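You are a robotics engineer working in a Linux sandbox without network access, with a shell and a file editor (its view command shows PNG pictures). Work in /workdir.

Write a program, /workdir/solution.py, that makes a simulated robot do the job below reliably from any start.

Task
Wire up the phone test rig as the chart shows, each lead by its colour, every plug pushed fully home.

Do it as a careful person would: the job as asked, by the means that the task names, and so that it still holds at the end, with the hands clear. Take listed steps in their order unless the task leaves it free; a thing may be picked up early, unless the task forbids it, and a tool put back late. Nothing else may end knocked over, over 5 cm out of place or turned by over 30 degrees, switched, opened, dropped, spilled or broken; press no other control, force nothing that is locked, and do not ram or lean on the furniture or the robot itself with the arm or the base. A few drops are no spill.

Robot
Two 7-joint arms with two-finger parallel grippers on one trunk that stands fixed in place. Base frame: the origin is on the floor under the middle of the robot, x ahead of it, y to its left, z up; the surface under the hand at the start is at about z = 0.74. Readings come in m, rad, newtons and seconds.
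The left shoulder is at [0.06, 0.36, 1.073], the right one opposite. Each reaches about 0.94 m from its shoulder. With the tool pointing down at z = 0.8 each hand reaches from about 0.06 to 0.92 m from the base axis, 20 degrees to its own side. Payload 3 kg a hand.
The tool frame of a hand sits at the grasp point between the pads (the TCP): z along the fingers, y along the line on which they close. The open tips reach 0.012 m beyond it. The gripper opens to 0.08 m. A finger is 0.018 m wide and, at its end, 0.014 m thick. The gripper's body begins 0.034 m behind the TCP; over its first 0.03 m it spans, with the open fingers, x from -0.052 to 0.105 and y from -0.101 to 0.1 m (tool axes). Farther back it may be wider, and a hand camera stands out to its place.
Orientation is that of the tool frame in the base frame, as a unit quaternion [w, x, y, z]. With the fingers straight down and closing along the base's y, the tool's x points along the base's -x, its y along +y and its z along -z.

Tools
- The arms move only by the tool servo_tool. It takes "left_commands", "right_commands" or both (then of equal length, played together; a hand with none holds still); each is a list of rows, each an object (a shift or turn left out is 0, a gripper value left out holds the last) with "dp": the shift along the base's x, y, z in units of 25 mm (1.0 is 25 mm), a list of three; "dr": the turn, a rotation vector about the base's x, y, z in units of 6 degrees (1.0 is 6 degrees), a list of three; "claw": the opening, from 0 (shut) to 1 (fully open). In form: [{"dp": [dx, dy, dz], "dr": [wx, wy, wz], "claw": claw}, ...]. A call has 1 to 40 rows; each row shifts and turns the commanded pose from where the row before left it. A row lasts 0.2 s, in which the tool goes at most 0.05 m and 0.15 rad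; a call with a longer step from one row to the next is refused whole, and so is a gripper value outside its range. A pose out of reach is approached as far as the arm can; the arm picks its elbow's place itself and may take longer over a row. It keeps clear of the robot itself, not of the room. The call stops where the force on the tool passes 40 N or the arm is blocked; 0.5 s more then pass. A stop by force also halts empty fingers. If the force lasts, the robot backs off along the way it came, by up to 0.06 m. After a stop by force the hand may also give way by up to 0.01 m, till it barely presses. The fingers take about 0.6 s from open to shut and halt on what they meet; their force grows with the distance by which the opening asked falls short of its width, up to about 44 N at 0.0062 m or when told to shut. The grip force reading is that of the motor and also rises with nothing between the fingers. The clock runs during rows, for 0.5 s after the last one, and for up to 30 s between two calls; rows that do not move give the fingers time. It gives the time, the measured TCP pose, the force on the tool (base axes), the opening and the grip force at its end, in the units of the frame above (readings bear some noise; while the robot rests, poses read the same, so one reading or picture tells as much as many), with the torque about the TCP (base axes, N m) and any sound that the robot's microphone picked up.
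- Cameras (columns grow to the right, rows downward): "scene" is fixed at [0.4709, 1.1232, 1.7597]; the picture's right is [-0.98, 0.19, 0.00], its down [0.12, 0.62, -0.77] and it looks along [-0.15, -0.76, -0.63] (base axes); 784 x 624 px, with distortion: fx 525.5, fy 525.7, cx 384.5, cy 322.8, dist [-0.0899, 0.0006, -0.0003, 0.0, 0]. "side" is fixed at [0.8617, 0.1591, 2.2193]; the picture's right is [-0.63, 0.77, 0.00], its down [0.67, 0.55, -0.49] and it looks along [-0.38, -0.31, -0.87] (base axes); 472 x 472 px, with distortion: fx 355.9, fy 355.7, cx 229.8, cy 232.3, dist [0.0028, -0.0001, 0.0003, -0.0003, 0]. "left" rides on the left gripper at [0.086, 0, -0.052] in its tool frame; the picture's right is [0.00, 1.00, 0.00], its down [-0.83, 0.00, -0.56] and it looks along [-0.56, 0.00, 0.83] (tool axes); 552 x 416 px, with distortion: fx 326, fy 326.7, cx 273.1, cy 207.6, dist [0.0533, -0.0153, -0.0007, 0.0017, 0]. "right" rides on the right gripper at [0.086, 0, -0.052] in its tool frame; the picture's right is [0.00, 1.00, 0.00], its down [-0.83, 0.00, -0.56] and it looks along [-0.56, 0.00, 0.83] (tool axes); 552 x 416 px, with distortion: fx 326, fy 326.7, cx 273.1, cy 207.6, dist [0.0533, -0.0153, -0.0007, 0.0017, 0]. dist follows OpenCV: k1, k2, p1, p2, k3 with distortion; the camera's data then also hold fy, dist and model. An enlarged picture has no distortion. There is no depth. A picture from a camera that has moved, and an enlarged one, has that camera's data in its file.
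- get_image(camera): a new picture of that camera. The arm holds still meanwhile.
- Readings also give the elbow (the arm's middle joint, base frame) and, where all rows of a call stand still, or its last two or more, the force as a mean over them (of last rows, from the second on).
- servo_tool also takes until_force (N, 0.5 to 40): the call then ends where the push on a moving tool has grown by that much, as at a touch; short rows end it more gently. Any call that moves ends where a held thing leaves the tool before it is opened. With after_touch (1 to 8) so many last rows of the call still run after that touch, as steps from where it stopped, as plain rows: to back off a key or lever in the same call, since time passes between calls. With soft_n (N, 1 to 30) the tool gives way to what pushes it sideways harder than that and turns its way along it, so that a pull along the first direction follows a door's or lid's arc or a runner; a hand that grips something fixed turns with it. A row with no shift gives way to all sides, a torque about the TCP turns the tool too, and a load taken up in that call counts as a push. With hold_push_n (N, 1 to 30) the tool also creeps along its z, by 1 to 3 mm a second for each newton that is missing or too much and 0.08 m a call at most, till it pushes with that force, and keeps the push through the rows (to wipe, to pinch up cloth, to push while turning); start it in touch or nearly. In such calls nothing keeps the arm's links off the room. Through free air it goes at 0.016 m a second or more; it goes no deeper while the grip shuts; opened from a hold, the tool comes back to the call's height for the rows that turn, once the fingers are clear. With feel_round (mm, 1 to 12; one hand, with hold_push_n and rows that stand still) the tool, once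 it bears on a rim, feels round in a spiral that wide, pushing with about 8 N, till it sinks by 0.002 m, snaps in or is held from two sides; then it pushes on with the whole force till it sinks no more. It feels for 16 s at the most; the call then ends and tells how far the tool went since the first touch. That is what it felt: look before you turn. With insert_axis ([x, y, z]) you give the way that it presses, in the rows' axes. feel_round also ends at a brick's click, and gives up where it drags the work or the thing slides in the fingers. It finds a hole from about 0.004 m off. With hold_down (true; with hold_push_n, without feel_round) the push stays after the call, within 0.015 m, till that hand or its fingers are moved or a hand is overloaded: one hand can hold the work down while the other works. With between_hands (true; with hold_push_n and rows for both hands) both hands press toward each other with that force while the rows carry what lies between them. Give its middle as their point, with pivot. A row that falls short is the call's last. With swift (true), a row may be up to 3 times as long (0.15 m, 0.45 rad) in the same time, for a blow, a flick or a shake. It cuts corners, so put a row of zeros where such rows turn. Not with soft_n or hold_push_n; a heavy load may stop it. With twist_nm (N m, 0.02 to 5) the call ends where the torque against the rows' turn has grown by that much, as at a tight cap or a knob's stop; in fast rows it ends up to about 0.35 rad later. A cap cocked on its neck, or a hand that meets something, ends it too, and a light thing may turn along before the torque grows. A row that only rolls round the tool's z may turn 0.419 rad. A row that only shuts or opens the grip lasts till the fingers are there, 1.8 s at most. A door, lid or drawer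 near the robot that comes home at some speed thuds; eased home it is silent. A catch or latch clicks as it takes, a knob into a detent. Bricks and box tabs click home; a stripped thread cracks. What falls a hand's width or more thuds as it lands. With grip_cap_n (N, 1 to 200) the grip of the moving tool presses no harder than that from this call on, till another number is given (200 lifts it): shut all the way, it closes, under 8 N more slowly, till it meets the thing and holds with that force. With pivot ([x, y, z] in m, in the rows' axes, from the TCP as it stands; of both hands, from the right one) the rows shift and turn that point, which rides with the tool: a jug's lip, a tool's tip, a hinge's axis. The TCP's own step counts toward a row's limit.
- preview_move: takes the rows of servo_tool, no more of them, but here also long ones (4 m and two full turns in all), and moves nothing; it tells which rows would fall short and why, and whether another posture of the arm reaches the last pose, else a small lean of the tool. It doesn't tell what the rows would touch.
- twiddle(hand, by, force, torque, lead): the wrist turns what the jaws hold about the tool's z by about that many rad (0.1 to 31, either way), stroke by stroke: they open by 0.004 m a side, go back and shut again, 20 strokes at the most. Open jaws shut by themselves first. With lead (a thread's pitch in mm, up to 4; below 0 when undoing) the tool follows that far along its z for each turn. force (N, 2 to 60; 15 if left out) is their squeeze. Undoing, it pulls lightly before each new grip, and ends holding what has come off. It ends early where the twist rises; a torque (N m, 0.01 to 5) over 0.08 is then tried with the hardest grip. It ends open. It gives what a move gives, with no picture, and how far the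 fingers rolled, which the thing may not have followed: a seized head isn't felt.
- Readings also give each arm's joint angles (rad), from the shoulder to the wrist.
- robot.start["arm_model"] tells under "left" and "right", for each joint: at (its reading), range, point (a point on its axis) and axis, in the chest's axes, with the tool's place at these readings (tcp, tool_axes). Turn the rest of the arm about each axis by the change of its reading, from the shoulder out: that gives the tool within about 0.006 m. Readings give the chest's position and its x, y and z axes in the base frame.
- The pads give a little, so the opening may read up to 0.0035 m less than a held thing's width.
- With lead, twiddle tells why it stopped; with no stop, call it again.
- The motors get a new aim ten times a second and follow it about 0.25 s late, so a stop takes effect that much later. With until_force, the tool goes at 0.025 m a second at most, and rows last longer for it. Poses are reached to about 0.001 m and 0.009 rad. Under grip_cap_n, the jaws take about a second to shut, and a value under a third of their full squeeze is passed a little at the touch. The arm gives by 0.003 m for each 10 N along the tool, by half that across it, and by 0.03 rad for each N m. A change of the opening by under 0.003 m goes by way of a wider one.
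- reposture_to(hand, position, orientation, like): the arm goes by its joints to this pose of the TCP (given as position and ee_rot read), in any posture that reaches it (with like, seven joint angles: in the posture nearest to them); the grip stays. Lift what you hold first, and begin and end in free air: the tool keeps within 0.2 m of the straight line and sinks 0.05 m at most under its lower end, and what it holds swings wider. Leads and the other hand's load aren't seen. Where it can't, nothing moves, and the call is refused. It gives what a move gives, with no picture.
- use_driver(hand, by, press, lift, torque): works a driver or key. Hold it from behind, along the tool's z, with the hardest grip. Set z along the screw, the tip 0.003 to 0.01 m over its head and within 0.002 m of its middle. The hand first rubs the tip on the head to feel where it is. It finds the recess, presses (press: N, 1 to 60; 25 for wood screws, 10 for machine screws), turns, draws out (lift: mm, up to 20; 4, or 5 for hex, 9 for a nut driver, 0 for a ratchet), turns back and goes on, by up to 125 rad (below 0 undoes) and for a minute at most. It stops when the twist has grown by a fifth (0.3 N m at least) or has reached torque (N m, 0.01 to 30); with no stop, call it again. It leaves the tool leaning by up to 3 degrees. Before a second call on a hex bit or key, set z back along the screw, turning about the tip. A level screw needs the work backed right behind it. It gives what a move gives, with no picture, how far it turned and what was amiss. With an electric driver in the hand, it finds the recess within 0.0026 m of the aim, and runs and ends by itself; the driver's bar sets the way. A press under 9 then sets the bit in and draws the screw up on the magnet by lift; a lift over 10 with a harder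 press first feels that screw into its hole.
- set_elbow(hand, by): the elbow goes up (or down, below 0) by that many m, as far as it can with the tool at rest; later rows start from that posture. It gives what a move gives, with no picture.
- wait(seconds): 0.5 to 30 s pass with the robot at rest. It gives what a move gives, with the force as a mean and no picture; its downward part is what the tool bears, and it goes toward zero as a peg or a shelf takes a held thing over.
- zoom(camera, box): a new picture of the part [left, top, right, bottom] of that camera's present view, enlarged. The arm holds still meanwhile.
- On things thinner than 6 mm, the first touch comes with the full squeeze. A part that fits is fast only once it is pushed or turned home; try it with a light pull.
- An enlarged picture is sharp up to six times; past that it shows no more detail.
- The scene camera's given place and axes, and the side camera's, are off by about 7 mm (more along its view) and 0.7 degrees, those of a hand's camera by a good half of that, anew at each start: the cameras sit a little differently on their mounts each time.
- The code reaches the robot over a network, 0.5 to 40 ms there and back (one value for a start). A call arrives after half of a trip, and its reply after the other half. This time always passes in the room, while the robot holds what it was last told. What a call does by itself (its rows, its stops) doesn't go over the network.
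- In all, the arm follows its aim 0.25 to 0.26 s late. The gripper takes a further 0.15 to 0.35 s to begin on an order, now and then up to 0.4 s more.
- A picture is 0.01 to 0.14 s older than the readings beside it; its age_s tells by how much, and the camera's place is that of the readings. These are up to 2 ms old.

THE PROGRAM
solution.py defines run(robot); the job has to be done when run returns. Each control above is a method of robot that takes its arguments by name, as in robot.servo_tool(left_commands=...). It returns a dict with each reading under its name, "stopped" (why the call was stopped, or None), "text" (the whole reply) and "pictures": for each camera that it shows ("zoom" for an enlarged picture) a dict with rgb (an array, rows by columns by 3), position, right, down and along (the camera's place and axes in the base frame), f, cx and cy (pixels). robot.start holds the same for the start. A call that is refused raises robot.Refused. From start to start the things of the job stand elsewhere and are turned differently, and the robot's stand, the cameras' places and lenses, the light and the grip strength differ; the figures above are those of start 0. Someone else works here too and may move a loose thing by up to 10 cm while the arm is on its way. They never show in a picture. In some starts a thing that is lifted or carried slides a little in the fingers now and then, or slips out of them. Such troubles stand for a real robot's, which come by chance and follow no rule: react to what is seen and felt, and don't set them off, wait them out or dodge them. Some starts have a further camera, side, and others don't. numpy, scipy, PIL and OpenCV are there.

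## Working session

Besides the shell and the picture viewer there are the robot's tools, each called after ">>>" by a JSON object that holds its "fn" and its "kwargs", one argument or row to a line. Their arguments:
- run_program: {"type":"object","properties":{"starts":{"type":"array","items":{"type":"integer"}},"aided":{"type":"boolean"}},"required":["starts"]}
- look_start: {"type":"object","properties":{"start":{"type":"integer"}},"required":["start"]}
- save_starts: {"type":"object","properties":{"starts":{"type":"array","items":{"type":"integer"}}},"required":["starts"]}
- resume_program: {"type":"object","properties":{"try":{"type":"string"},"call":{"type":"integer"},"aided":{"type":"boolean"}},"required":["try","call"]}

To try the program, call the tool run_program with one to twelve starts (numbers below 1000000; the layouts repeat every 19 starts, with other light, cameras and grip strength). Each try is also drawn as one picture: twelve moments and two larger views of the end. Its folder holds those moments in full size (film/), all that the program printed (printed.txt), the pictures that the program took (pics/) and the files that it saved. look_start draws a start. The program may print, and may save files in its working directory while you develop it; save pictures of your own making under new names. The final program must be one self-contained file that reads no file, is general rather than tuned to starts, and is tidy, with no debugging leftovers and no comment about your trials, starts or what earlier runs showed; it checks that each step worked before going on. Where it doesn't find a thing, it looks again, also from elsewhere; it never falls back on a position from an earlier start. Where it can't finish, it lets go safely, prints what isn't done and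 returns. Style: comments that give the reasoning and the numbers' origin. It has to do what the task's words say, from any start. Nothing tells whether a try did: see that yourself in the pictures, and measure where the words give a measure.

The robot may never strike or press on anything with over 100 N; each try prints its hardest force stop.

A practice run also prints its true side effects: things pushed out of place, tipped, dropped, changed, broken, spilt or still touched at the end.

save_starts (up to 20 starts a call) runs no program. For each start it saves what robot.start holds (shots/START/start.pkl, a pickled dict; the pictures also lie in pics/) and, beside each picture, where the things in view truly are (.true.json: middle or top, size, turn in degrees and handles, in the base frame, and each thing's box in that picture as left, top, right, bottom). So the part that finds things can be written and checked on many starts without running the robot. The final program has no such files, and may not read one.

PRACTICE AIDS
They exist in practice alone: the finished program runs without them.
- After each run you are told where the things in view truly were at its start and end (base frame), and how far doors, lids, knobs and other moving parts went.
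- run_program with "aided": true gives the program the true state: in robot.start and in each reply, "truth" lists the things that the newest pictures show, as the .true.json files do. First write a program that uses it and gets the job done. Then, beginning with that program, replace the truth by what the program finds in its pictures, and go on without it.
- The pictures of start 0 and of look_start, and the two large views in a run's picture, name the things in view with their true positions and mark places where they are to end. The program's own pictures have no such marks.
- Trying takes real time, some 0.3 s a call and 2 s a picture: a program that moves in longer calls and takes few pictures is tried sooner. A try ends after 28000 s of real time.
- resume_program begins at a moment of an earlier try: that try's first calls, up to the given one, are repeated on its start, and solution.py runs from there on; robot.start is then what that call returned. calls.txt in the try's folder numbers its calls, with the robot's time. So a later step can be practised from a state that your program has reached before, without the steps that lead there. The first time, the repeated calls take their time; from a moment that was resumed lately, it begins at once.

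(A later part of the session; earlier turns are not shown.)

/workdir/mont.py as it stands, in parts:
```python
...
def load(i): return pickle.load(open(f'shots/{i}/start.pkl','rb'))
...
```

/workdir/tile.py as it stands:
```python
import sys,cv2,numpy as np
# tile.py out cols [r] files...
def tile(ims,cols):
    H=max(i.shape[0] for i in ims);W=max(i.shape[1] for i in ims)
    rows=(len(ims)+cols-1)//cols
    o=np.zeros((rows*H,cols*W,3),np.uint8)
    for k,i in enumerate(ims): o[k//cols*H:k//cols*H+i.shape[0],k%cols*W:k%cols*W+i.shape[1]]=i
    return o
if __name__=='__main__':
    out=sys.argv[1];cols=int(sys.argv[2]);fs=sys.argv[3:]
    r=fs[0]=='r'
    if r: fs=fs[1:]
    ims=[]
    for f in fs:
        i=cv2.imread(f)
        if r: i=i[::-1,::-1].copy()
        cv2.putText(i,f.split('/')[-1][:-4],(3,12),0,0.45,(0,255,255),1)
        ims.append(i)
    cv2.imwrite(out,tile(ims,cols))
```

View /workdir/v/a.png

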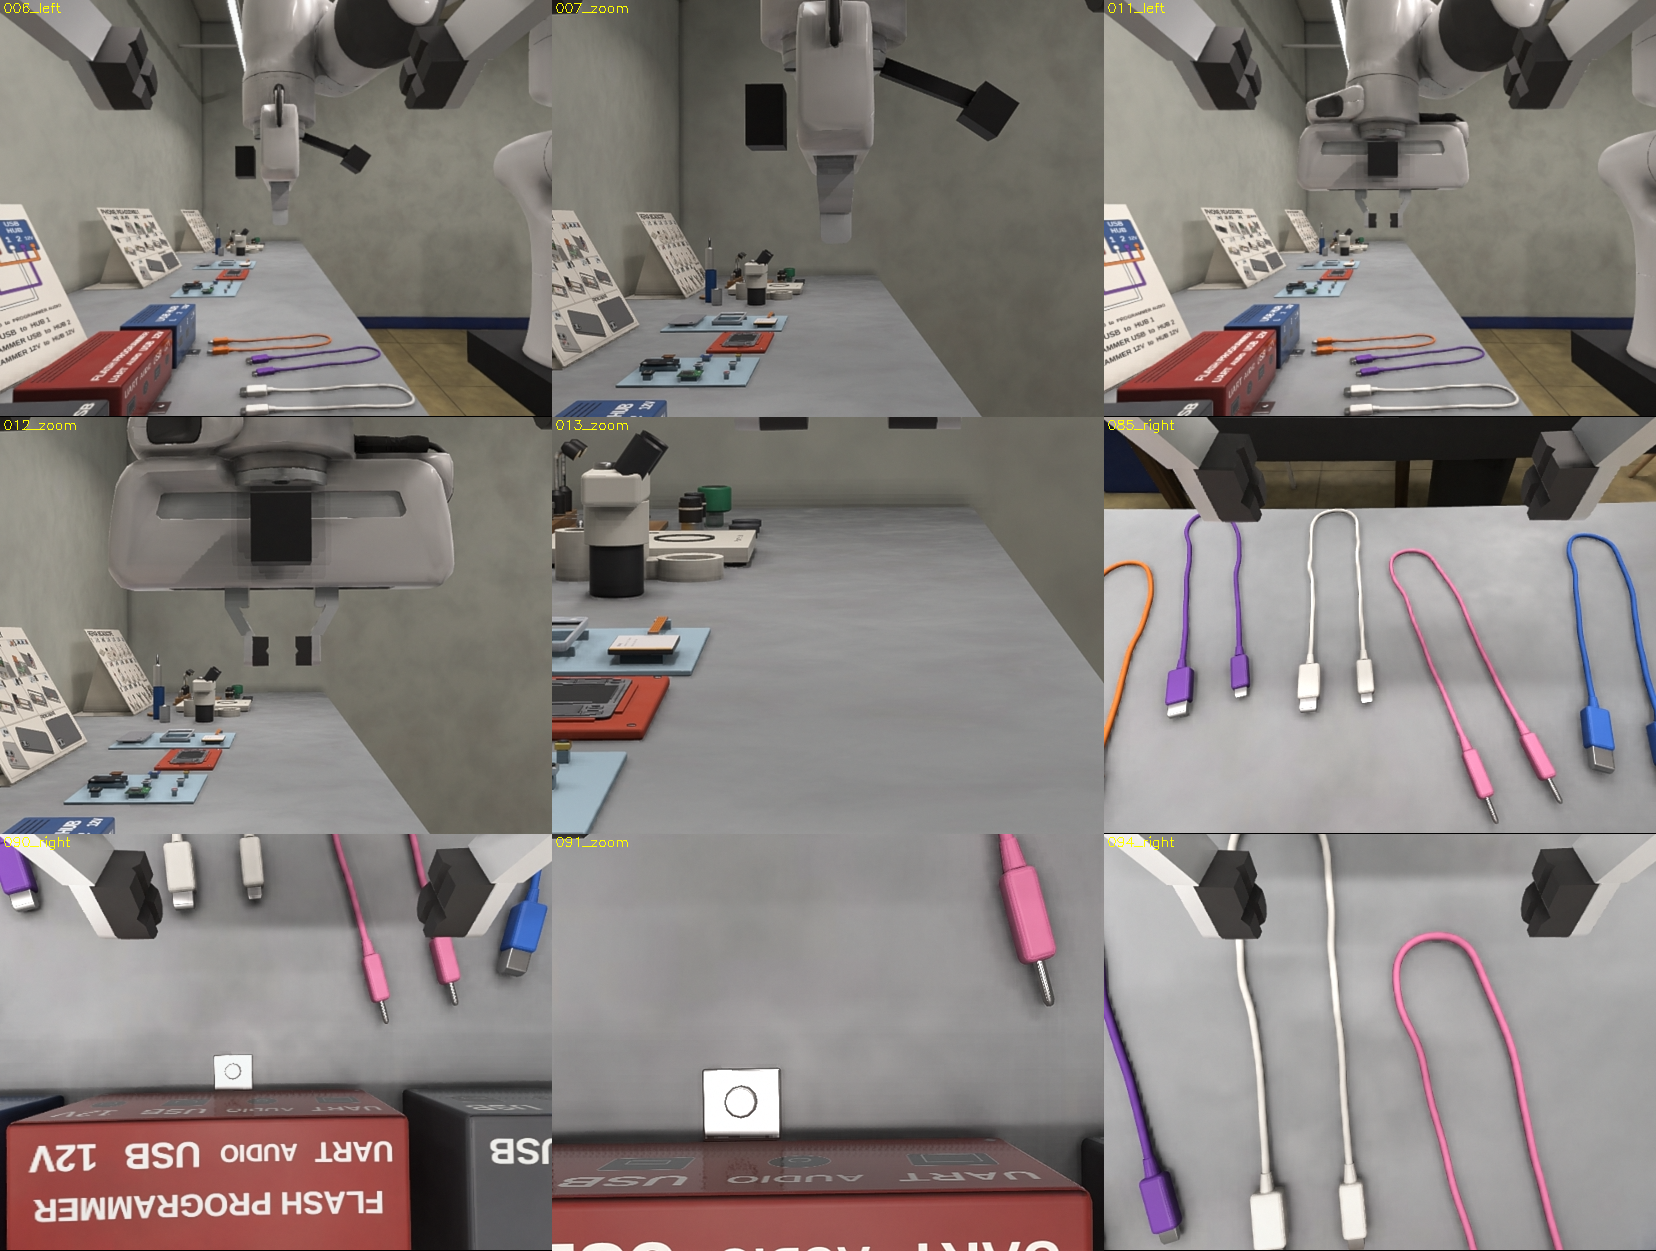

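View /workdir/v/b.png

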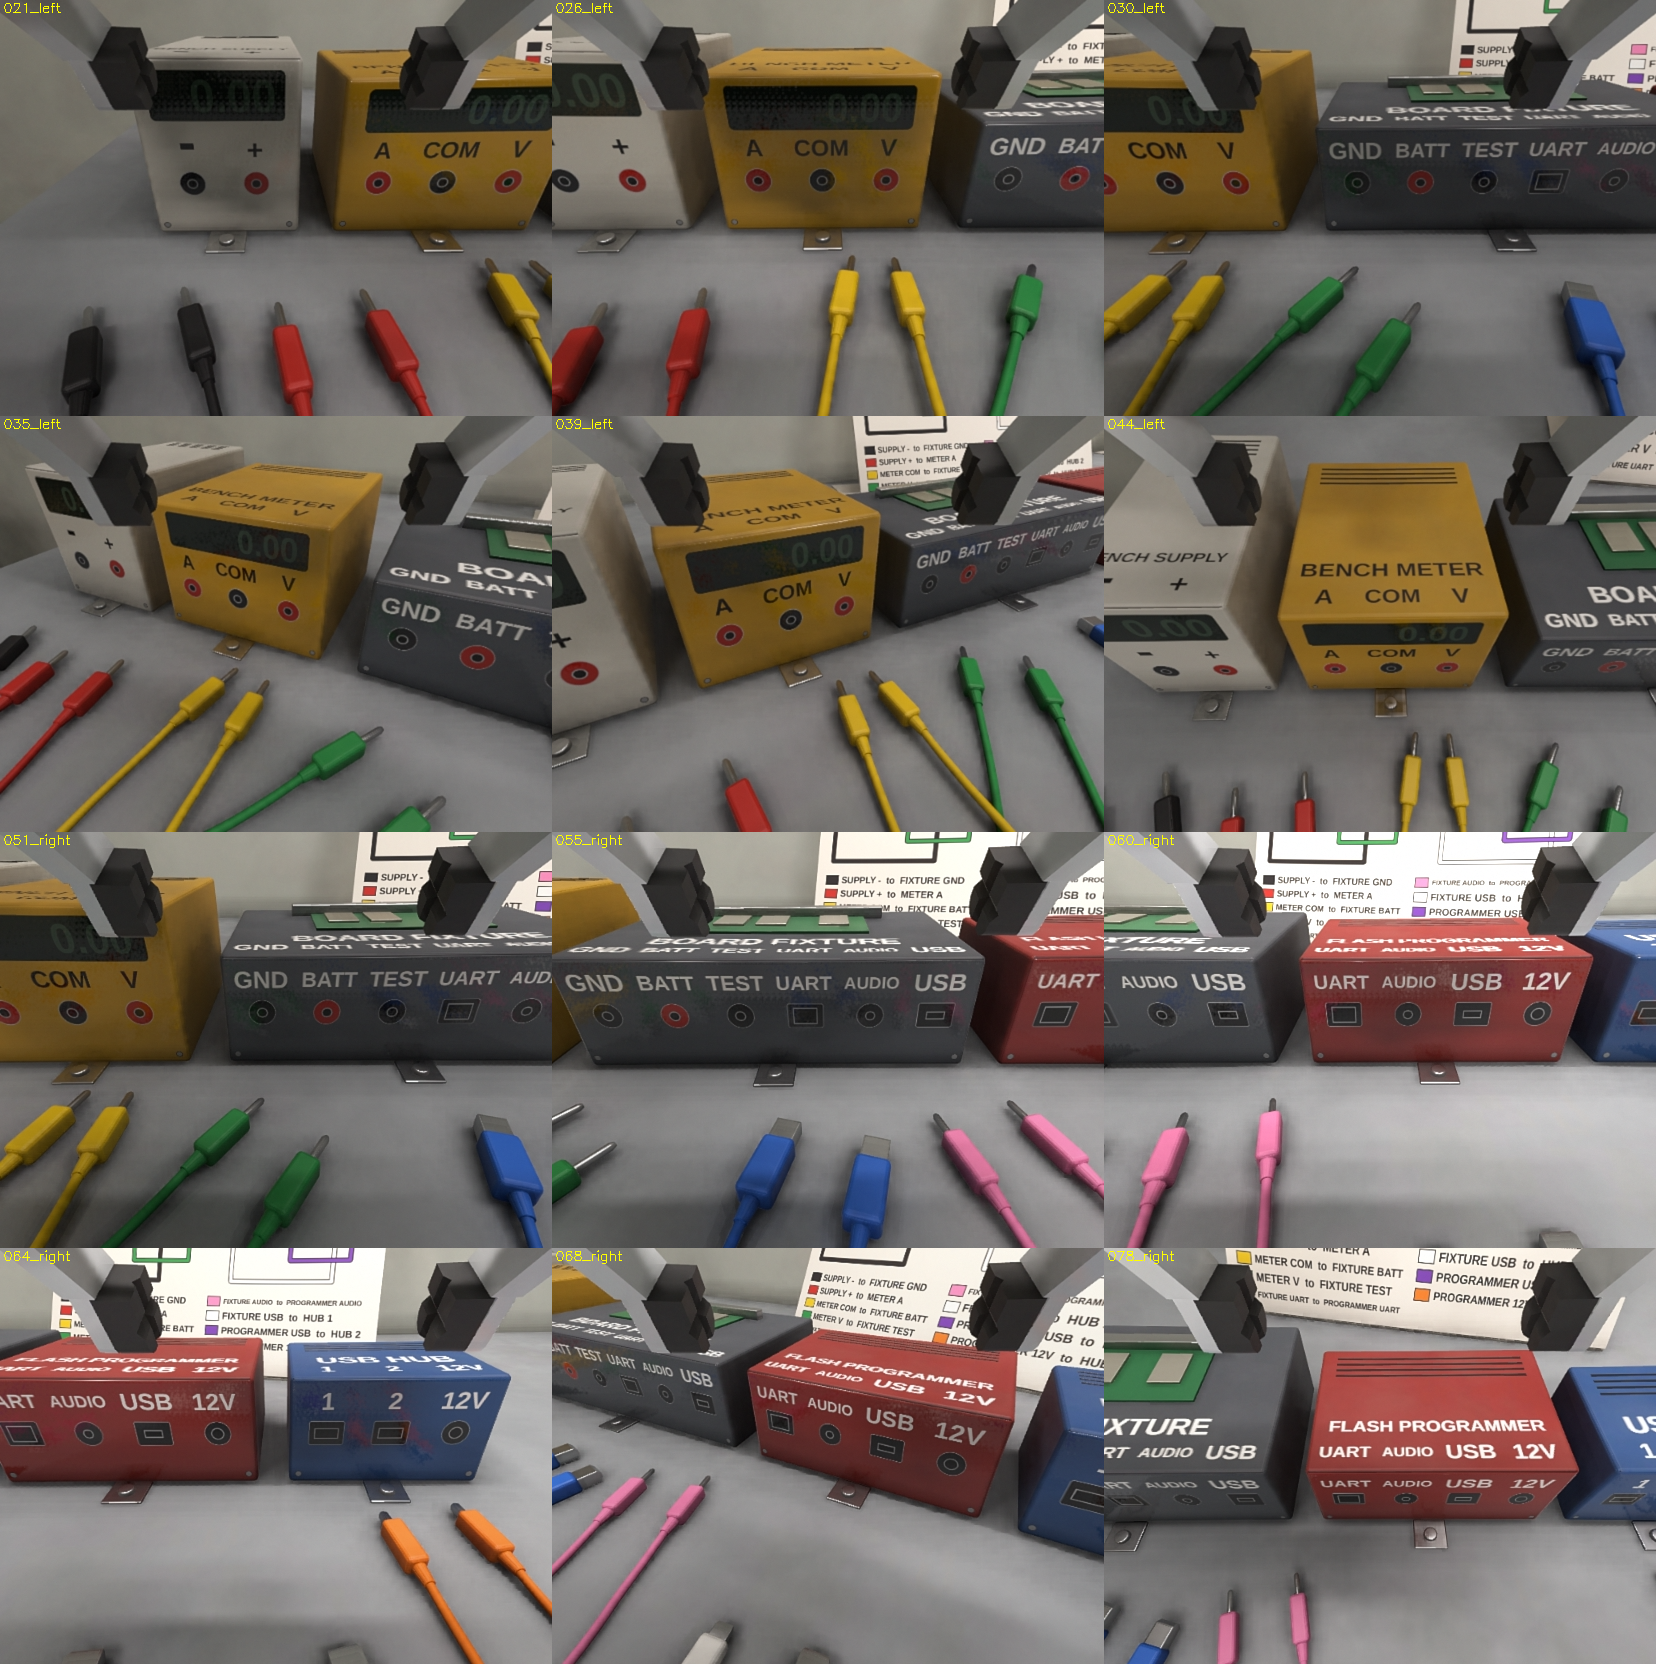

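```bash
cd /workdir; cat > dev.py <<'E'
import json,cv2,numpy as np,glob
from tile import tile
def loadpic(f):
    f=f.replace('.png','').replace('.json','')
    d=json.load(open(f+'.json')); d={k:(np.array(v) if isinstance(v,list) else v) for k,v in d.items()}
    d['rgb']=cv2.imread(f+'.png')[:,:,::-1].copy(); d['name']=f.split('/')[-1]
    return d
def proj(p,X):
    X=np.asarray(X,float)-p['position']
    x,y,z=X@p['right'],X@p['down'],X@p['along']
    x=x/z;y=y/z
    if 'dist' in p:
        k1,k2,p1,p2,k3=p['dist'];r=x*x+y*y;g=1+k1*r+k2*r*r+k3*r**3
        x,y=x*g+2*p1*x*y+p2*(r+2*x*x),y*g+p1*(r+2*y*y)+2*p2*x*y
    return np.stack([p['f']*x+p['cx'],p.get('fy',p['f'])*y+p['cy']],-1)
def rect(p,o,u,v,w,h):
    g=np.asarray(o)+np.arange(w)[None,:,None]*np.asarray(u)+np.arange(h)[:,None,None]*np.asarray(v)
    m=proj(p,g).astype(np.float32)
    return cv2.remap(p['rgb'],m[...,0],m[...,1],cv2.INTER_CUBIC)
def save(n,im): cv2.imwrite(n,np.ascontiguousarray(im[:,:,::-1]) if im.ndim==3 else im)
E
python3 - <<'E'
from dev import *
P='runs/003_start0/pics/'
a,b,c=[loadpic(P+n) for n in('026_left','039_left','044_left')]
for x in np.arange(0.70,0.76,0.003):
    r=[rect(p,[x,0.24,0.79],[0,-.0005,0],[0,0,-.0005],200,80).astype(float) for p in(a,b,c)]
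    print(round(x,3),np.corrcoef([i.mean(2).ravel() for i in r])[0,1:].round(2),end='; ')
E
```

```text
0.7 [0.21 0.04]; 0.703 [ 0.28 -0.09]; 0.706 [ 0.39 -0.11]; 0.709 [0.59 0.12]; 0.712 [0.81 0.53]; 0.715 [0.6  0.35]; 0.718 [0.4  0.13]; 0.721 [ 0.31 -0.03]; 0.724 [0.29 0.08]; 0.727 [0.24 0.09]; 0.73 [0.15 0.02]; 0.733 [ 0.08 -0.1 ]; 0.736 [ 0.03 -0.07]; 0.739 [ 0.01 -0.01]; 0.742 [-0.01  0.02]; 0.745 [-0.06  0.04]; 0.748 [-0.09  0.01]; 0.751 [-0.1   0.05]; 0.754 [-0.1  0.1]; 0.757 [-0.1   0.15]; 0.76 [-0.07  0.18]; 
```

```bash
cd /workdir; python3 - <<'E'
from dev import *
P='runs/003_start0/pics/'
ims=[]
for n,y in (('021_left',.35),('026_left',.27),('051_right',.15),('055_right',.06),('060_right',-.12),('064_right',-.24)):
    p=loadpic(P+n)
    im=rect(p,[0.712,y,0.85],[0,-.00025,0],[0,0,-.00025],760,460)
    for k in range(0,760,40):
        cv2.line(im,(k,450),(k,460),(255,255,0)); 
        if k%80==0: cv2.putText(im,'%d'%round((y-k*.00025)*1000),(k,447),0,.4,(255,255,0))
    for k in range(0,460,40):
        cv2.line(im,(0,k),(10,k),(255,255,0)); cv2.putText(im,'%d'%round(850-k*.25),(12,k+4),0,.4,(255,255,0))
    ims.append(im)
save('v/a.png',tile(ims,2))
E
```

```text
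(no output)
```

View /workdir/v/a.png

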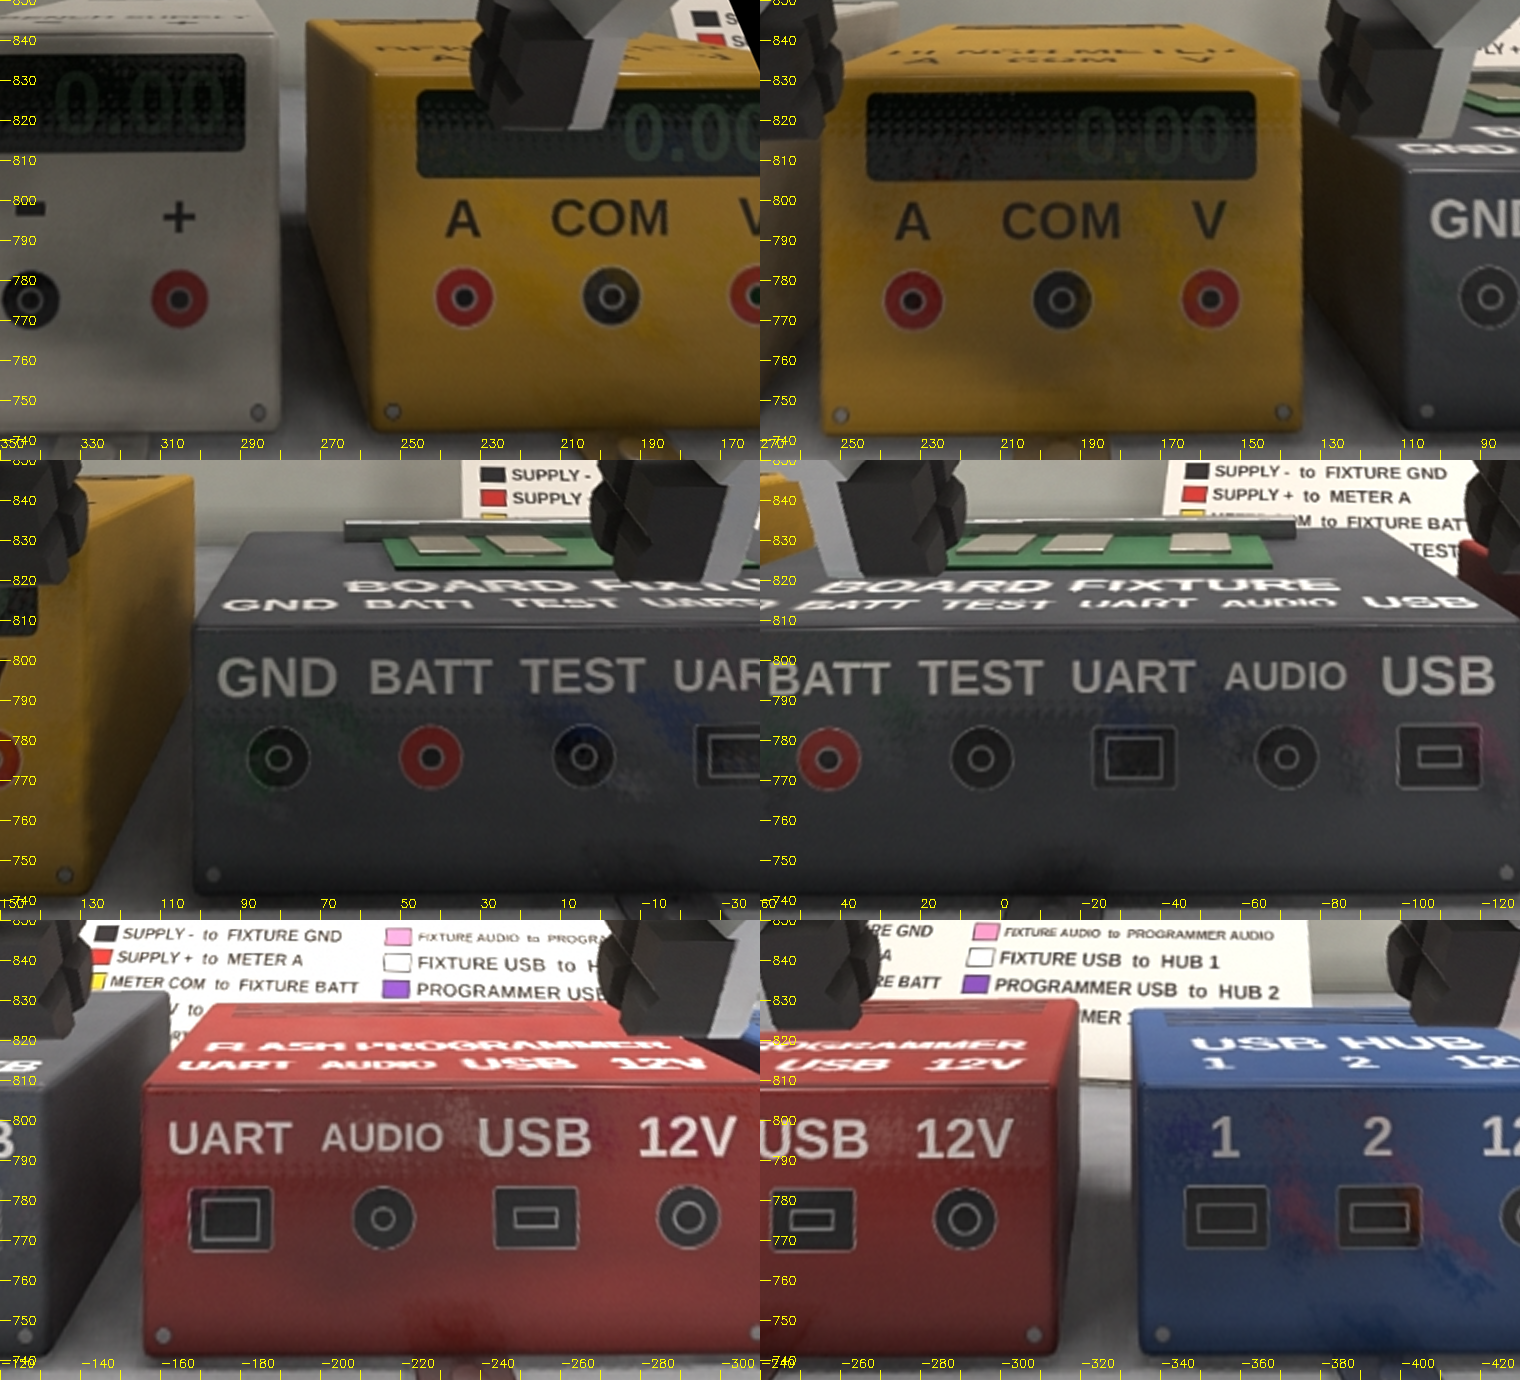

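```bash
cd /workdir; cat > ba0.py <<'E'
from dev import *
from scipy.optimize import least_squares
from scipy.spatial.transform import Rotation as Rot
from scipy.signal import fftconvolve
Y=np.array([.343,.305,.232,.194,.156,.081,.043,.005,-.033,-.071,-.109,-.178,-.216,-.254,-.292,-.357,-.395,-.433])
P='runs/003_start0/pics/'
pics=[]
hand=None
for f in sorted(glob.glob(P+'*.png')):
    p=loadpic(f); n=int(p['name'][:3])
    if 'zoom' not in f: hand=p['name'][4:]
    if 20<n<80: p['hand']=hand; pics.append(p)
def corr(p,c):
    q=dict(p); R=np.array([p['right'],p['down'],p['along']]).T
    R=Rot.from_matrix(R).as_matrix()
    q['position']=p['position']+R@c[:3]; R=R@Rot.from_rotvec(c[3:]).as_matrix()
    q['right'],q['down'],q['along']=R.T; return q
def centre(p,X):
    s=.0002;n=121
    im=rect(p,X+[0,s*60,s*60],[0,-s,0],[0,0,-s],n,n).astype(np.float32).mean(2)
    g=cv2.GaussianBlur(im,(0,0),1.2)-cv2.GaussianBlur(im,(0,0),4)
    w=np.clip((58-np.abs(np.arange(n)-60))/6,0,1); w2=np.clip((50-np.abs(np.arange(n)-60))/6,0,1); g=g*w2[:,None]*w[None]
    a=fftconvolve(g,g)/(g*g).sum()
    i,j=np.unravel_index(a.argmax(),a.shape)
    di=.5*(a[i-1,j]-a[i+1,j])/(a[i-1,j]-2*a[i,j]+a[i+1,j]); dj=.5*(a[i,j-1]-a[i,j+1])/(a[i,j-1]-2*a[i,j]+a[i,j+1])
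    return X+np.array([0,-s*((j+dj)/2-60),-s*((i+di)/2-60)]),a[i,j]
S=np.c_[np.full(18,.712),Y,np.full(18,.775)]; C={'left':np.zeros(6),'right':np.zeros(6)}
for it in range(3):
    obs=[]
    for p in pics:
        q=corr(p,C[p['hand']])
        for k in range(18):
            uv=proj(q,S[k]); d=S[k]-q['position']
            if not(25<uv[0]<527 and 25<uv[1]<390) or -d[0]/np.linalg.norm(d)>-.6: continue
            X,sc=centre(q,S[k])
            if sc>.6: obs.append((p,k,proj(q,X)))
    def res(v):
        cc={'left':v[:6],'right':v[6:12]};SS=v[12:].reshape(18,3)
        Q={id(p):corr(p,cc[p['hand']]) for p in pics}
        return np.concatenate([(proj(Q[id(p)],SS[k])-uv)/p['f']*np.linalg.norm(SS[k]-p['position'])*1e3 for p,k,uv in obs]+[v[:12]*10,(SS[:,0]-SS[:,0].mean())*300,(SS[:,2]-SS[:,2].mean())*300])
    r=least_squares(res,np.r_[C['left'],C['right'],S.ravel()],loss='soft_l1',f_scale=.2,x_scale=.001)
    C={'left':r.x[:6],'right':r.x[6:12]};S=r.x[12:].reshape(18,3)
    e=r.fun[:2*len(obs)].reshape(-1,2)
    print(len(obs),'rms mm',e.std(0).round(3),{k:(v*1e3).round(1) for k,v in C.items()})
print((S*1e3).round(2)); print((np.diff(S[:,1])*1e3).round(2))
for p in pics:
    m=[i for i,o in enumerate(obs) if o[0] is p]
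    if m: print(p['name'],len(m),e[m].mean(0).round(2),e[m].std(0).round(2))
E
python3 ba0.py
```

```text
99 rms mm [0.123 0.079] {'left': array([  0.8,  -2.4,  -3.6, -10.3,  -2.6,   6.7]), 'right': array([ 3.7, -0.4,  1.6,  0. ,  3.6,  4.2])}
102 rms mm [0.104 0.083] {'left': array([  1.1,  -2.2,  -3.7, -10.3,  -4.2,   6.8]), 'right': array([ 3.7, -0.3,  1.6, -0.3,  3.2,  4.3])}
102 rms mm [0.104 0.083] {'left': array([  1.1,  -2.3,  -3.7, -10.4,  -4.2,   6.8]), 'right': array([ 3.7, -0.3,  1.6, -0.3,  3.3,  4.3])}
[[ 712.48  343.69  775.27]
 [ 712.23  305.7   775.29]
 [ 712.49  232.86  775.1 ]
 [ 712.74  194.8   774.93]
 [ 712.78  156.76  774.92]
 [ 712.67   84.8   774.97]
 [ 712.57   46.79  774.98]
 [ 712.3     8.78  775.18]
 [ 712.15  -29.16  775.18]
 [ 712.63  -67.39  774.91]
 [ 712.42 -105.31  774.98]
 [ 712.19 -173.28  775.06]
 [ 712.08 -211.22  775.12]
 [ 712.03 -249.13  775.13]
 [ 712.1  -287.05  775.14]
 [ 712.36 -352.01  775.02]
 [ 712.34 -390.05  774.99]
 [ 712.32 -428.12  774.93]]
[-37.99 -72.84 -38.06 -38.04 -71.96 -38.01 -38.01 -37.95 -38.23 -37.91
 -67.98 -37.94 -37.91 -37.92 -64.96 -38.04 -38.07]
021_left 5 [ 0.14 -0.02] [0.06 0.03]
022_zoom 3 [-0.02 -0.09] [0.03 0.03]
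026_left 6 [-0.06  0.11] [0.07 0.03]
027_zoom 3 [-0.14 -0.01] [0.03 0.01]
030_left 7 [ 0.11 -0.01] [0.09 0.05]
031_zoom 3 [ 0.06 -0.1 ] [0.05 0.03]
035_left 5 [0.05 0.06] [0.05 0.02]
036_zoom 3 [-0.08 -0.04] [0.06 0.01]
039_left 4 [-0.02 -0.  ] [0.02 0.02]
040_zoom 4 [-0.16 -0.03] [0.01 0.01]
051_right 7 [0.07 0.08] [0.05 0.03]
052_zoom 3 [-0.06 -0.02] [0.02 0.03]
055_right 7 [-0.09 -0.05] [0.07 0.02]
056_zoom 4 [-0.13 -0.17] [0.09 0.03]
060_right 6 [0.12 0.15] [0.07 0.04]
061_zoom 3 [-0.01  0.  ] [0.04 0.01]
064_right 6 [0.03 0.03] [0.04 0.04]
065_zoom 4 [-0.07 -0.06] [0.02 0.04]
068_right 5 [-0.   -0.02] [0.07 0.04]
070_zoom 5 [-0.07 -0.11] [0.05 0.06]
073_right 5 [0.11 0.08] [0.05 0.02]
074_zoom 4 [-0.03 -0.03] [0.05 0.04]
```

```bash
cd /workdir; cat > exlib.py <<'E'
import numpy as np, pickle
from scipy.spatial.transform import Rotation as Rot
def rot(q): return Rot.from_quat([q[1],q[2],q[3],q[0]])
D=rot([0,0,1,0])
def O(tilt,yaw=0,roll=0): return Rot.from_euler('z',yaw,degrees=True)*Rot.from_euler('y',-tilt,degrees=True)*D*Rot.from_euler('z',roll,degrees=True)
LOG=open('log.txt','w')
def log(*a): print(*a,file=LOG,flush=True)
class X:
    def __init__(s,robot):
        s.robot=robot; s.r=robot.start
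        s.cmd={h:(np.array(s.r[h+'_position']),rot(s.r[h+'_ee_rot'])) for h in('left','right')}
    def err(s,h,p=None,R=None):
        if p is None: p,R=s.cmd[h]
        return np.array(s.r[h+'_position'])-p,(rot(s.r[h+'_ee_rot'])*R.inv()).as_rotvec()
    def rep(s,h,tag='',p=None,R=None):
        r=s.r;e,w=s.err(h,p,R)
        log(tag,h[0],r['time'],r[h+'_position'],'e',np.round(e*1e3,1),np.round(w*1e3),'F',r[h+'_contact_force'],'w',r[h+'_width'],r[h+'_grip_force'],r['stopped'] or '',[ (k,v) for k,v in r.items() if not k.startswith(('left','right','chest')) and k not in('stopped','text','time','pictures','truth')] or '')
    def go(s,h,p,R=None,claw=None,extra=0,step=0.04,tag='',**kw):
        p0,R0=s.cmd[h]; R=R0 if R is None else R
        dp=np.array(p)-p0; dr=(R*R0.inv()).as_rotvec()
        n=int(max(1,np.ceil(np.linalg.norm(dp)/step),np.ceil(np.linalg.norm(dr)/0.12)))
        row=dict(dp=list(dp/n/0.025),dr=list(np.degrees(dr)/n/6))
        if claw is not None: row['claw']=claw
        s.r=s.robot.servo_tool(**{h+'_commands':[row]*n+[{}]*extra},**kw)
        s.cmd[h]=(np.array(p),R)
        s.rep(h,tag)
        return s.r
    def fine(s,h,p,R,n=3,**kw):
        p=np.array(p)
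        s.go(h,p,R,extra=1,**kw)
        for i in range(n):
            e,w=s.err(h,p,R)
            if np.linalg.norm(e)<.0003 and np.linalg.norm(w)<.006: break
            s.go(h,s.cmd[h][0]-e,Rot.from_rotvec(-w)*s.cmd[h][1],extra=1,tag='  fix')
            s.rep(h,'    ->',p,R)
    def pic(s,h,z=True,box=(138,104,414,312)):
        if z!=2: s.robot.get_image(camera=h)
        if z: s.robot.zoom(camera=h,box=list(box))
E
cat exlib.py > solution.py; cat >> solution.py <<'E'
def run(robot):
    x=X(robot)
    x.go('right',[0.6,-0.2,0.95],O(0,0,-90))
    x.go('right',[0.6,-0.2,0.92],O(0,0,-179))
    for y in (-0.42,-0.33,-0.25,-0.13,-0.04):
        x.fine('right',[0.58,y,0.83],O(34,0,180)); x.pic('right')
    x.go('right',[0.55,-0.3,0.95],O(20,0,180))
    x.go('left',[0.6,0.2,0.95],O(0,0,90))
    x.go('left',[0.6,0.2,0.92],O(0,0,179))
    x.fine('left',[0.58,0.27,0.83],O(34,0,180)); x.pic('left')
    x.fine('left',[0.58,0.27,0.80],O(22,0,180))
    x.fine('left',[0.63,0.19,0.80],O(22,0,180))
    x.fine('left',[0.63,0.34,0.80],O(22,0,180))
    x.fine('left',[0.63,0.05,0.80],O(22,0,180))
    x.go('left',[0.55,0.3,0.95],O(20,0,180))
    x.go('right',[0.55,-0.3,0.95],O(0,0,-90))
    x.go('right',[0.55,-0.3,0.95],O(0,0,0))
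    x.go('right',[0.60,-0.28,0.9],O(10,90,0))
    x.fine('right',[0.60,-0.28,0.79],O(10,90,0)); x.pic('right')
    x.fine('right',[0.62,-0.39,0.79],O(10,90,0)); x.pic('right')
    x.fine('right',[0.64,-0.47,0.79],O(10,90,0)); x.pic('right')
E
```

```text
(no output)
```

>>> {"fn": "run_program", "kwargs": {
  "starts": [0]
}}

```text
start 0: the program ran to its end; ended at 86 s after 79 calls; force stops 0; side effects: none; picture: runs/004_start0/film.png
truly, at the start (base frame, m): black test lead middle [0.514, 0.303, 0.743]; black plug middle [0.621, 0.37, 0.745], turned -66.0 degrees; black plug middle [0.633, 0.329, 0.745], turned -66.0 degrees; red test lead middle [0.504, 0.247, 0.744]; red plug middle [0.621, 0.289, 0.745], turned -79.0 degrees; red plug middle [0.629, 0.248, 0.745], turned -81.0 degrees; yellow test lead middle [0.53, 0.177, 0.743]; yellow plug middle [0.653, 0.183, 0.745], turned -101.0 degrees; yellow plug middle [0.651, 0.155, 0.746], turned -89.0 degrees; green test lead middle [0.538, 0.156, 0.745]; green plug middle [0.649, 0.099, 0.745], turned -124.0 degrees; green plug middle [0.623, 0.067, 0.745], turned -123.0 degrees; blue test lead middle [0.51, -0.008, 0.742]; blue plug middle [0.633, -0.019, 0.746], turned -105.0 degrees; blue plug middle [0.622, -0.059, 0.746], turned -105.0 degrees; pink test lead middle [0.526, -0.152, 0.742]
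truly, at the end (base frame, m): black test lead middle [0.514, 0.303, 0.743]; black plug middle [0.621, 0.37, 0.745], turned -66.0 degrees; black plug middle [0.633, 0.329, 0.745], turned -66.0 degrees; red test lead middle [0.504, 0.247, 0.744]; red plug middle [0.621, 0.289, 0.745], turned -79.0 degrees; red plug middle [0.629, 0.248, 0.745], turned -81.0 degrees; yellow test lead middle [0.53, 0.177, 0.743]; yellow plug middle [0.653, 0.183, 0.745], turned -101.0 degrees; yellow plug middle [0.651, 0.155, 0.746], turned -89.0 degrees; green test lead middle [0.538, 0.156, 0.745]; green plug middle [0.649, 0.099, 0.745], turned -124.0 degrees; green plug middle [0.623, 0.067, 0.745], turned -123.0 degrees; blue test lead middle [0.51, -0.008, 0.742]; blue plug middle [0.633, -0.019, 0.746], turned -105.0 degrees; blue plug middle [0.622, -0.059, 0.746], turned -105.0 degrees; pink test lead middle [0.526, -0.152, 0.742]
```

```bash
cd /workdir; ls runs/004* runs/004*/pics | grep -v json | tr '\n' ' '; grep -v fix runs/004*/log.txt | cut -c1-110
```

```text
runs/004_start0: calls.txt film film.png log.txt pics printed.txt solution.py  runs/004_start0/pics: 000_left.png 000_right.png 000_scene.png 000_side.png 008_right.png 009_zoom.png 015_right.png 016_zoom.png 022_right.png 023_zoom.png 029_right.png 030_zoom.png 036_right.png 037_zoom.png 047_left.png 048_zoom.png 079_right.png 080_zoom.png 086_right.png 087_zoom.png 093_right.png 094_zoom.png  r 3.4 [0.5986, -0.1978, 0.9506] e [-1.4  2.2  0.6] [-0. -0.  6.] F [-0.4, 0.2, 0.1] w 0.08 0.1  
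 r 6.6 [0.5994, -0.1997, 0.9206] e [-0.6  0.3  0.6] [-4. -2.  3.] F [-0.1, -0.2, -0.4] w 0.08 0.0  
 r 8.5 [0.5765, -0.4197, 0.8322] e [-3.5  0.3  2.2] [-3.  3.  3.] F [0.2, -0.2, 0.1] w 0.08 0.0  
    -> r 9.5 [0.5812, -0.4197, 0.8283] e [ 1.2  0.3 -1.7] [ 1. -3. -4.] F [-0.9, -0.1, -0.2] w 0.08 0.1  
    -> r 10.4 [0.5801, -0.4196, 0.8305] e [0.1 0.4 0.5] [ 1. -3. -4.] F [-1.3, -0.3, -0.2] w 0.08 0.1  
    -> r 11.4 [0.5817, -0.4203, 0.8296] e [ 1.7 -0.3 -0.4] [3. 5. 3.] F [0.4, 0.8, -0.5] w 0.08 0.1  
 r 12.8 [0.5793, -0.3305, 0.8278] e [-0.7 -0.5 -2.2] [-6. -1.  5.] F [0.2, -0.5, 0.1] w 0.08 0.1  
    -> r 13.8 [0.5808, -0.3309, 0.8303] e [ 0.8 -0.9  0.3] [ 4. -3. -5.] F [0.0, 0.7, 0.6] w 0.08 0.1  
    -> r 14.8 [0.5804, -0.3291, 0.8302] e [0.4 0.9 0.2] [5. 5. 4.] F [0.6, -0.1, -0.1] w 0.08 0.0  
    -> r 15.7 [0.5801, -0.3299, 0.8309] e [0.1 0.1 0.9] [-5. -1. -6.] F [0.7, -0.5, 0.6] w 0.08 0.0  
 r 17.0 [0.5814, -0.2492, 0.8282] e [ 1.4  0.8 -1.8] [-1.  1. -2.] F [0.5, -0.2, 0.0] w 0.08 0.1  
    -> r 17.9 [0.5802, -0.2502, 0.8305] e [ 0.2 -0.2  0.5] [-1.  1. -2.] F [-0.4, 0.3, -0.1] w 0.08 0.1  
    -> r 18.9 [0.5803, -0.2503, 0.8311] e [ 0.3 -0.3  1.1] [-2.  1.  8.] F [0.0, -0.1, 0.2] w 0.08 0.1  
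    -> r 19.8 [0.5793, -0.2502, 0.8306] e [-0.7 -0.2  0.6] [ 7. -1. -2.] F [0.2, 0.4, 0.1] w 0.08 0.1  
 r 21.5 [0.5793, -0.1306, 0.832] e [-0.7 -0.6  2. ] [ 1.  1. -4.] F [0.3, -0.1, 0.6] w 0.08 0.0  
    -> r 22.4 [0.5803, -0.1297, 0.8301] e [0.3 0.3 0.1] [2. 1. 7.] F [-0.3, 0.3, 0.9] w 0.08 0.0  
    -> r 23.4 [0.5804, -0.1297, 0.8302] e [0.4 0.3 0.2] [-8.  1. -2.] F [-0.3, 0.2, -0.2] w 0.08 0.0  
    -> r 24.3 [0.5793, -0.1295, 0.829] e [-0.7  0.5 -1. ] [ 1.  1. -2.] F [-0.5, 0.8, 0.1] w 0.08 0.0  
 r 25.8 [0.5787, -0.0389, 0.8335] e [-1.3  1.1  3.5] [ 1.  1. -2.] F [-0.3, -0.2, 1.5] w 0.08 0.0  
    -> r 26.7 [0.5807, -0.0402, 0.8288] e [ 0.7 -0.2 -1.2] [ 1.  1. -2.] F [0.6, -0.3, 0.1] w 0.08 0.1  
    -> r 27.7 [0.5807, -0.0399, 0.8303] e [0.7 0.1 0.3] [2. 1. 7.] F [-0.1, -0.3, 0.2] w 0.08 0.0  
    -> r 28.6 [0.5795, -0.0399, 0.8291] e [-0.5  0.1 -0.9] [ 1.  1. -2.] F [-0.1, -0.4, 0.9] w 0.08 0.0  
 r 31.1 [0.5511, -0.3019, 0.9477] e [ 1.1 -1.9 -2.3] [ 3. -1. -4.] F [0.2, -0.3, -0.2] w 0.08 0.0  
 l 34.5 [0.601, 0.2007, 0.9498] e [ 1.   0.7 -0.2] [ 1.  1. -0.] F [-0.2, 0.0, 0.0] w 0.0798 0.1  
 l 37.6 [0.6004, 0.2011, 0.9199] e [ 0.4  1.1 -0.1] [ 2.  2. -7.] F [0.3, 0.2, -0.8] w 0.0798 0.0  
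 l 39.9 [0.5818, 0.2715, 0.8307] e [1.8 1.5 0.7] [-1.  1. -4.] F [0.6, 0.4, -0.7] w 0.0798 0.1  
    -> l 40.9 [0.58, 0.27, 0.8296] e [ 0.   0.  -0.4] [0. 1. 6.] F [1.0, 0.6, -0.1] w 0.0798 0.0  
    -> l 41.8 [0.58, 0.27, 0.8296] e [ 0.   0.  -0.4] [-1.  1. -4.] F [-0.4, 0.2, 0.0] w 0.0798 0.1  
    -> l 42.8 [0.58, 0.27, 0.8296] e [ 0.   0.  -0.4] [ 1.  1. -2.] F [0.1, -0.3, -0.4] w 0.0798 0.0  
 l 44.1 [0.5811, 0.2715, 0.8007] e [1.1 1.5 0.7] [ 4. -0.  1.] F [-0.9, 0.5, 0.0] w 0.0798 0.1  
    -> l 45.1 [0.5798, 0.2688, 0.7989] e [-0.2 -1.2 -1.1] [2. 2. 2.] F [-0.2, 0.5, -0.3] w 0.0798 0.0  
    -> l 46.0 [0.5803, 0.2704, 0.8005] e [0.3 0.4 0.5] [-7.  4. -5.] F [-0.1, -0.8, 0.5] w 0.0798 0.1  
    -> l 47.0 [0.5798, 0.2696, 0.8001] e [-0.2 -0.4  0.1] [-0. -7.  2.] F [0.0, 0.6, -0.3] w 0.0798 0.1  
 l 48.3 [0.6307, 0.1897, 0.7972] e [ 0.7 -0.3 -2.8] [ 3. -3. -6.] F [0.1, 0.3, -0.2] w 0.0798 0.1  
    -> l 49.5 [0.6298, 0.1907, 0.8016] e [-0.2  0.7  1.6] [-1.  2.  4.] F [0.7, 0.1, 0.8] w 0.0798 0.1  
    -> l 50.4 [0.6296, 0.1895, 0.8004] e [-0.4 -0.5  0.4] [-1.  4.  4.] F [1.0, -0.1, 0.5] w 0.0798 0.1  
    -> l 51.4 [0.6297, 0.191, 0.8005] e [-0.3  1.   0.5] [-3. -5. -5.] F [0.4, 1.0, 0.8] w 0.0798 0.0  
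 l 52.9 [0.6269, 0.3424, 0.7993] e [-3.1  2.4 -0.7] [-1.  2. -4.] F [-0.9, 0.4, -0.6] w 0.0798 0.0  
    -> l 53.9 [0.6319, 0.3388, 0.8004] e [ 1.9 -1.2  0.4] [-1.  2.  4.] F [-0.2, -0.2, -0.8] w 0.0798 0.0  
    -> l 54.8 [0.6312, 0.3402, 0.7995] e [ 1.2  0.2 -0.5] [-1.  2.  4.] F [0.5, -0.9, 0.1] w 0.0798 0.1  
    -> l 55.8 [0.6297, 0.3393, 0.8003] e [-0.3 -0.7  0.3] [ 5. -8. -5.] F [0.3, 0.3, 0.4] w 0.0798 0.1  
 l 58.1 [0.6263, 0.0495, 0.8004] e [-3.7 -0.5  0.4] [-2.  4.  2.] F [-0.7, -0.2, -0.8] w 0.0798 0.0  
    -> l 59.1 [0.6318, 0.05, 0.7993] e [ 1.8  0.  -0.7] [ 4. -7.  1.] F [0.4, -0.6, -0.7] w 0.0798 0.1  
    -> l 60.0 [0.6311, 0.0509, 0.7992] e [ 1.1  0.9 -0.8] [-2.  2.  2.] F [0.3, 0.6, -0.6] w 0.0798 0.1  
    -> l 61.0 [0.6306, 0.0497, 0.8004] e [ 0.6 -0.3  0.4] [-2.  4.  2.] F [0.6, -0.2, 0.3] w 0.0798 0.1  
 l 63.4 [0.5519, 0.3005, 0.9511] e [1.9 0.5 1.1] [-2.  1. -0.] F [-1.1, -0.5, 0.1] w 0.0798 0.1  
 r 66.8 [0.5509, -0.2999, 0.9491] e [ 0.9  0.1 -0.9] [-6.  0.  0.] F [-0.8, -0.7, -0.1] w 0.08 0.0  
 r 70.1 [0.5507, -0.3, 0.9505] e [0.7 0.  0.5] [-2. -4. -8.] F [0.1, 0.0, 0.3] w 0.08 0.0  
 r 73.5 [0.6018, -0.2798, 0.8993] e [ 1.8  0.2 -0.7] [2. 1. 4.] F [-0.1, -0.1, 0.0] w 0.08 0.1  
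 r 74.8 [0.6044, -0.2789, 0.7874] e [ 4.4  1.1 -2.6] [-0. -1. -2.] F [-0.8, 0.1, -0.2] w 0.08 0.1  
    -> r 75.8 [0.5985, -0.2806, 0.7907] e [-1.5 -0.6  0.7] [-0. -1. -2.] F [-0.6, -0.3, -0.2] w 0.08 0.0  
    -> r 76.7 [0.5994, -0.28, 0.7904] e [-0.6  0.   0.4] [-0. -1. -2.] F [0.1, -0.2, -0.1] w 0.08 0.1  
    -> r 77.7 [0.5993, -0.28, 0.7904] e [-0.7  0.   0.4] [-0. -1. -2.] F [0.0, -0.3, 0.4] w 0.08 0.1  
 r 79.1 [0.6195, -0.3892, 0.7877] e [-0.5  0.8 -2.3] [-0. -1. -2.] F [0.3, -0.5, 0.1] w 0.08 0.1  
    -> r 80.1 [0.6209, -0.3905, 0.7912] e [ 0.9 -0.5  1.2] [-0. -1. -2.] F [0.5, -0.9, 0.6] w 0.08 0.0  
    -> r 81.0 [0.6201, -0.389, 0.7901] e [0.1 1.  0.1] [-0. -1. -2.] F [0.3, 0.0, 0.1] w 0.08 0.0  
    -> r 82.0 [0.6197, -0.3904, 0.7902] e [-0.3 -0.4  0.2] [-0. -1. -2.] F [1.0, -1.0, 0.1] w 0.08 0.1  
 r 83.5 [0.6401, -0.469, 0.7884] e [ 0.1  1.  -1.6] [-0. -1. -2.] F [0.7, 0.2, 0.3] w 0.08 0.0  
    -> r 84.4 [0.6398, -0.4693, 0.7905] e [-0.2  0.7  0.5] [-0. -1. -2.] F [0.6, 0.3, 0.2] w 0.08 0.1  
    -> r 85.4 [0.6403, -0.4712, 0.7901] e [ 0.3 -1.2  0.1] [-0. -1. -2.] F [0.0, 0.8, 0.3] w 0.08 0.0  
    -> r 86.3 [0.6396, -0.4699, 0.79] e [-0.4  0.1  0. ] [-0. -1. -2.] F [0.2, -0.2, -0.5] w 0.08 0.1  
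```

```bash
cd /workdir; cat >> dev.py <<'E'
from scipy.spatial.transform import Rotation as Rot
def corr(p,c):
    q=dict(p); R=np.array([p['right'],p['down'],p['along']]).T
    R=Rot.from_matrix(R).as_matrix()
    q['position']=p['position']+R@c[:3]; R=R@Rot.from_rotvec(c[3:]).as_matrix()
    q['right'],q['down'],q['along']=R.T; return q
C0={'left': np.array([  1.1,  -2.3,  -3.7, -10.4,  -4.2,   6.8])/1e3, 'right': np.array([ 3.7, -0.3,  1.6, -0.3,  3.3,  4.3])/1e3}
E
python3 - <<'E'
from dev import *
P='runs/004_start0/pics/'
ims=[]
for n,y in (('008_right',-.37),('015_right',-.30),('022_right',-.20),('029_right',-.08),('036_right',0.02),('047_left',.34)):
    p=corr(loadpic(P+n),C0[n[4:]])
    s=.0002
    im=rect(p,[0.69,y,0.746],[0,-s,0],[-s,0,0],550,750)
    for k in range(0,550,50):
        cv2.line(im,(k,740),(k,750),(255,255,0)); cv2.putText(im,'%d'%round((y-k*s)*1000),(k,737),0,.4,(255,255,0))
    for k in range(0,750,50):
        cv2.line(im,(0,k),(10,k),(255,255,0)); cv2.putText(im,'%d'%round(690-k*.2),(12,k+4),0,.4,(255,255,0))
    ims.append(im)
save('v/a.png',tile(ims,3))
E
P=runs/004_start0/pics; python3 tile.py v/b.png 3 r $P/079_right.png $P/086_right.png $P/093_right.png
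```

```text
(no output)
```

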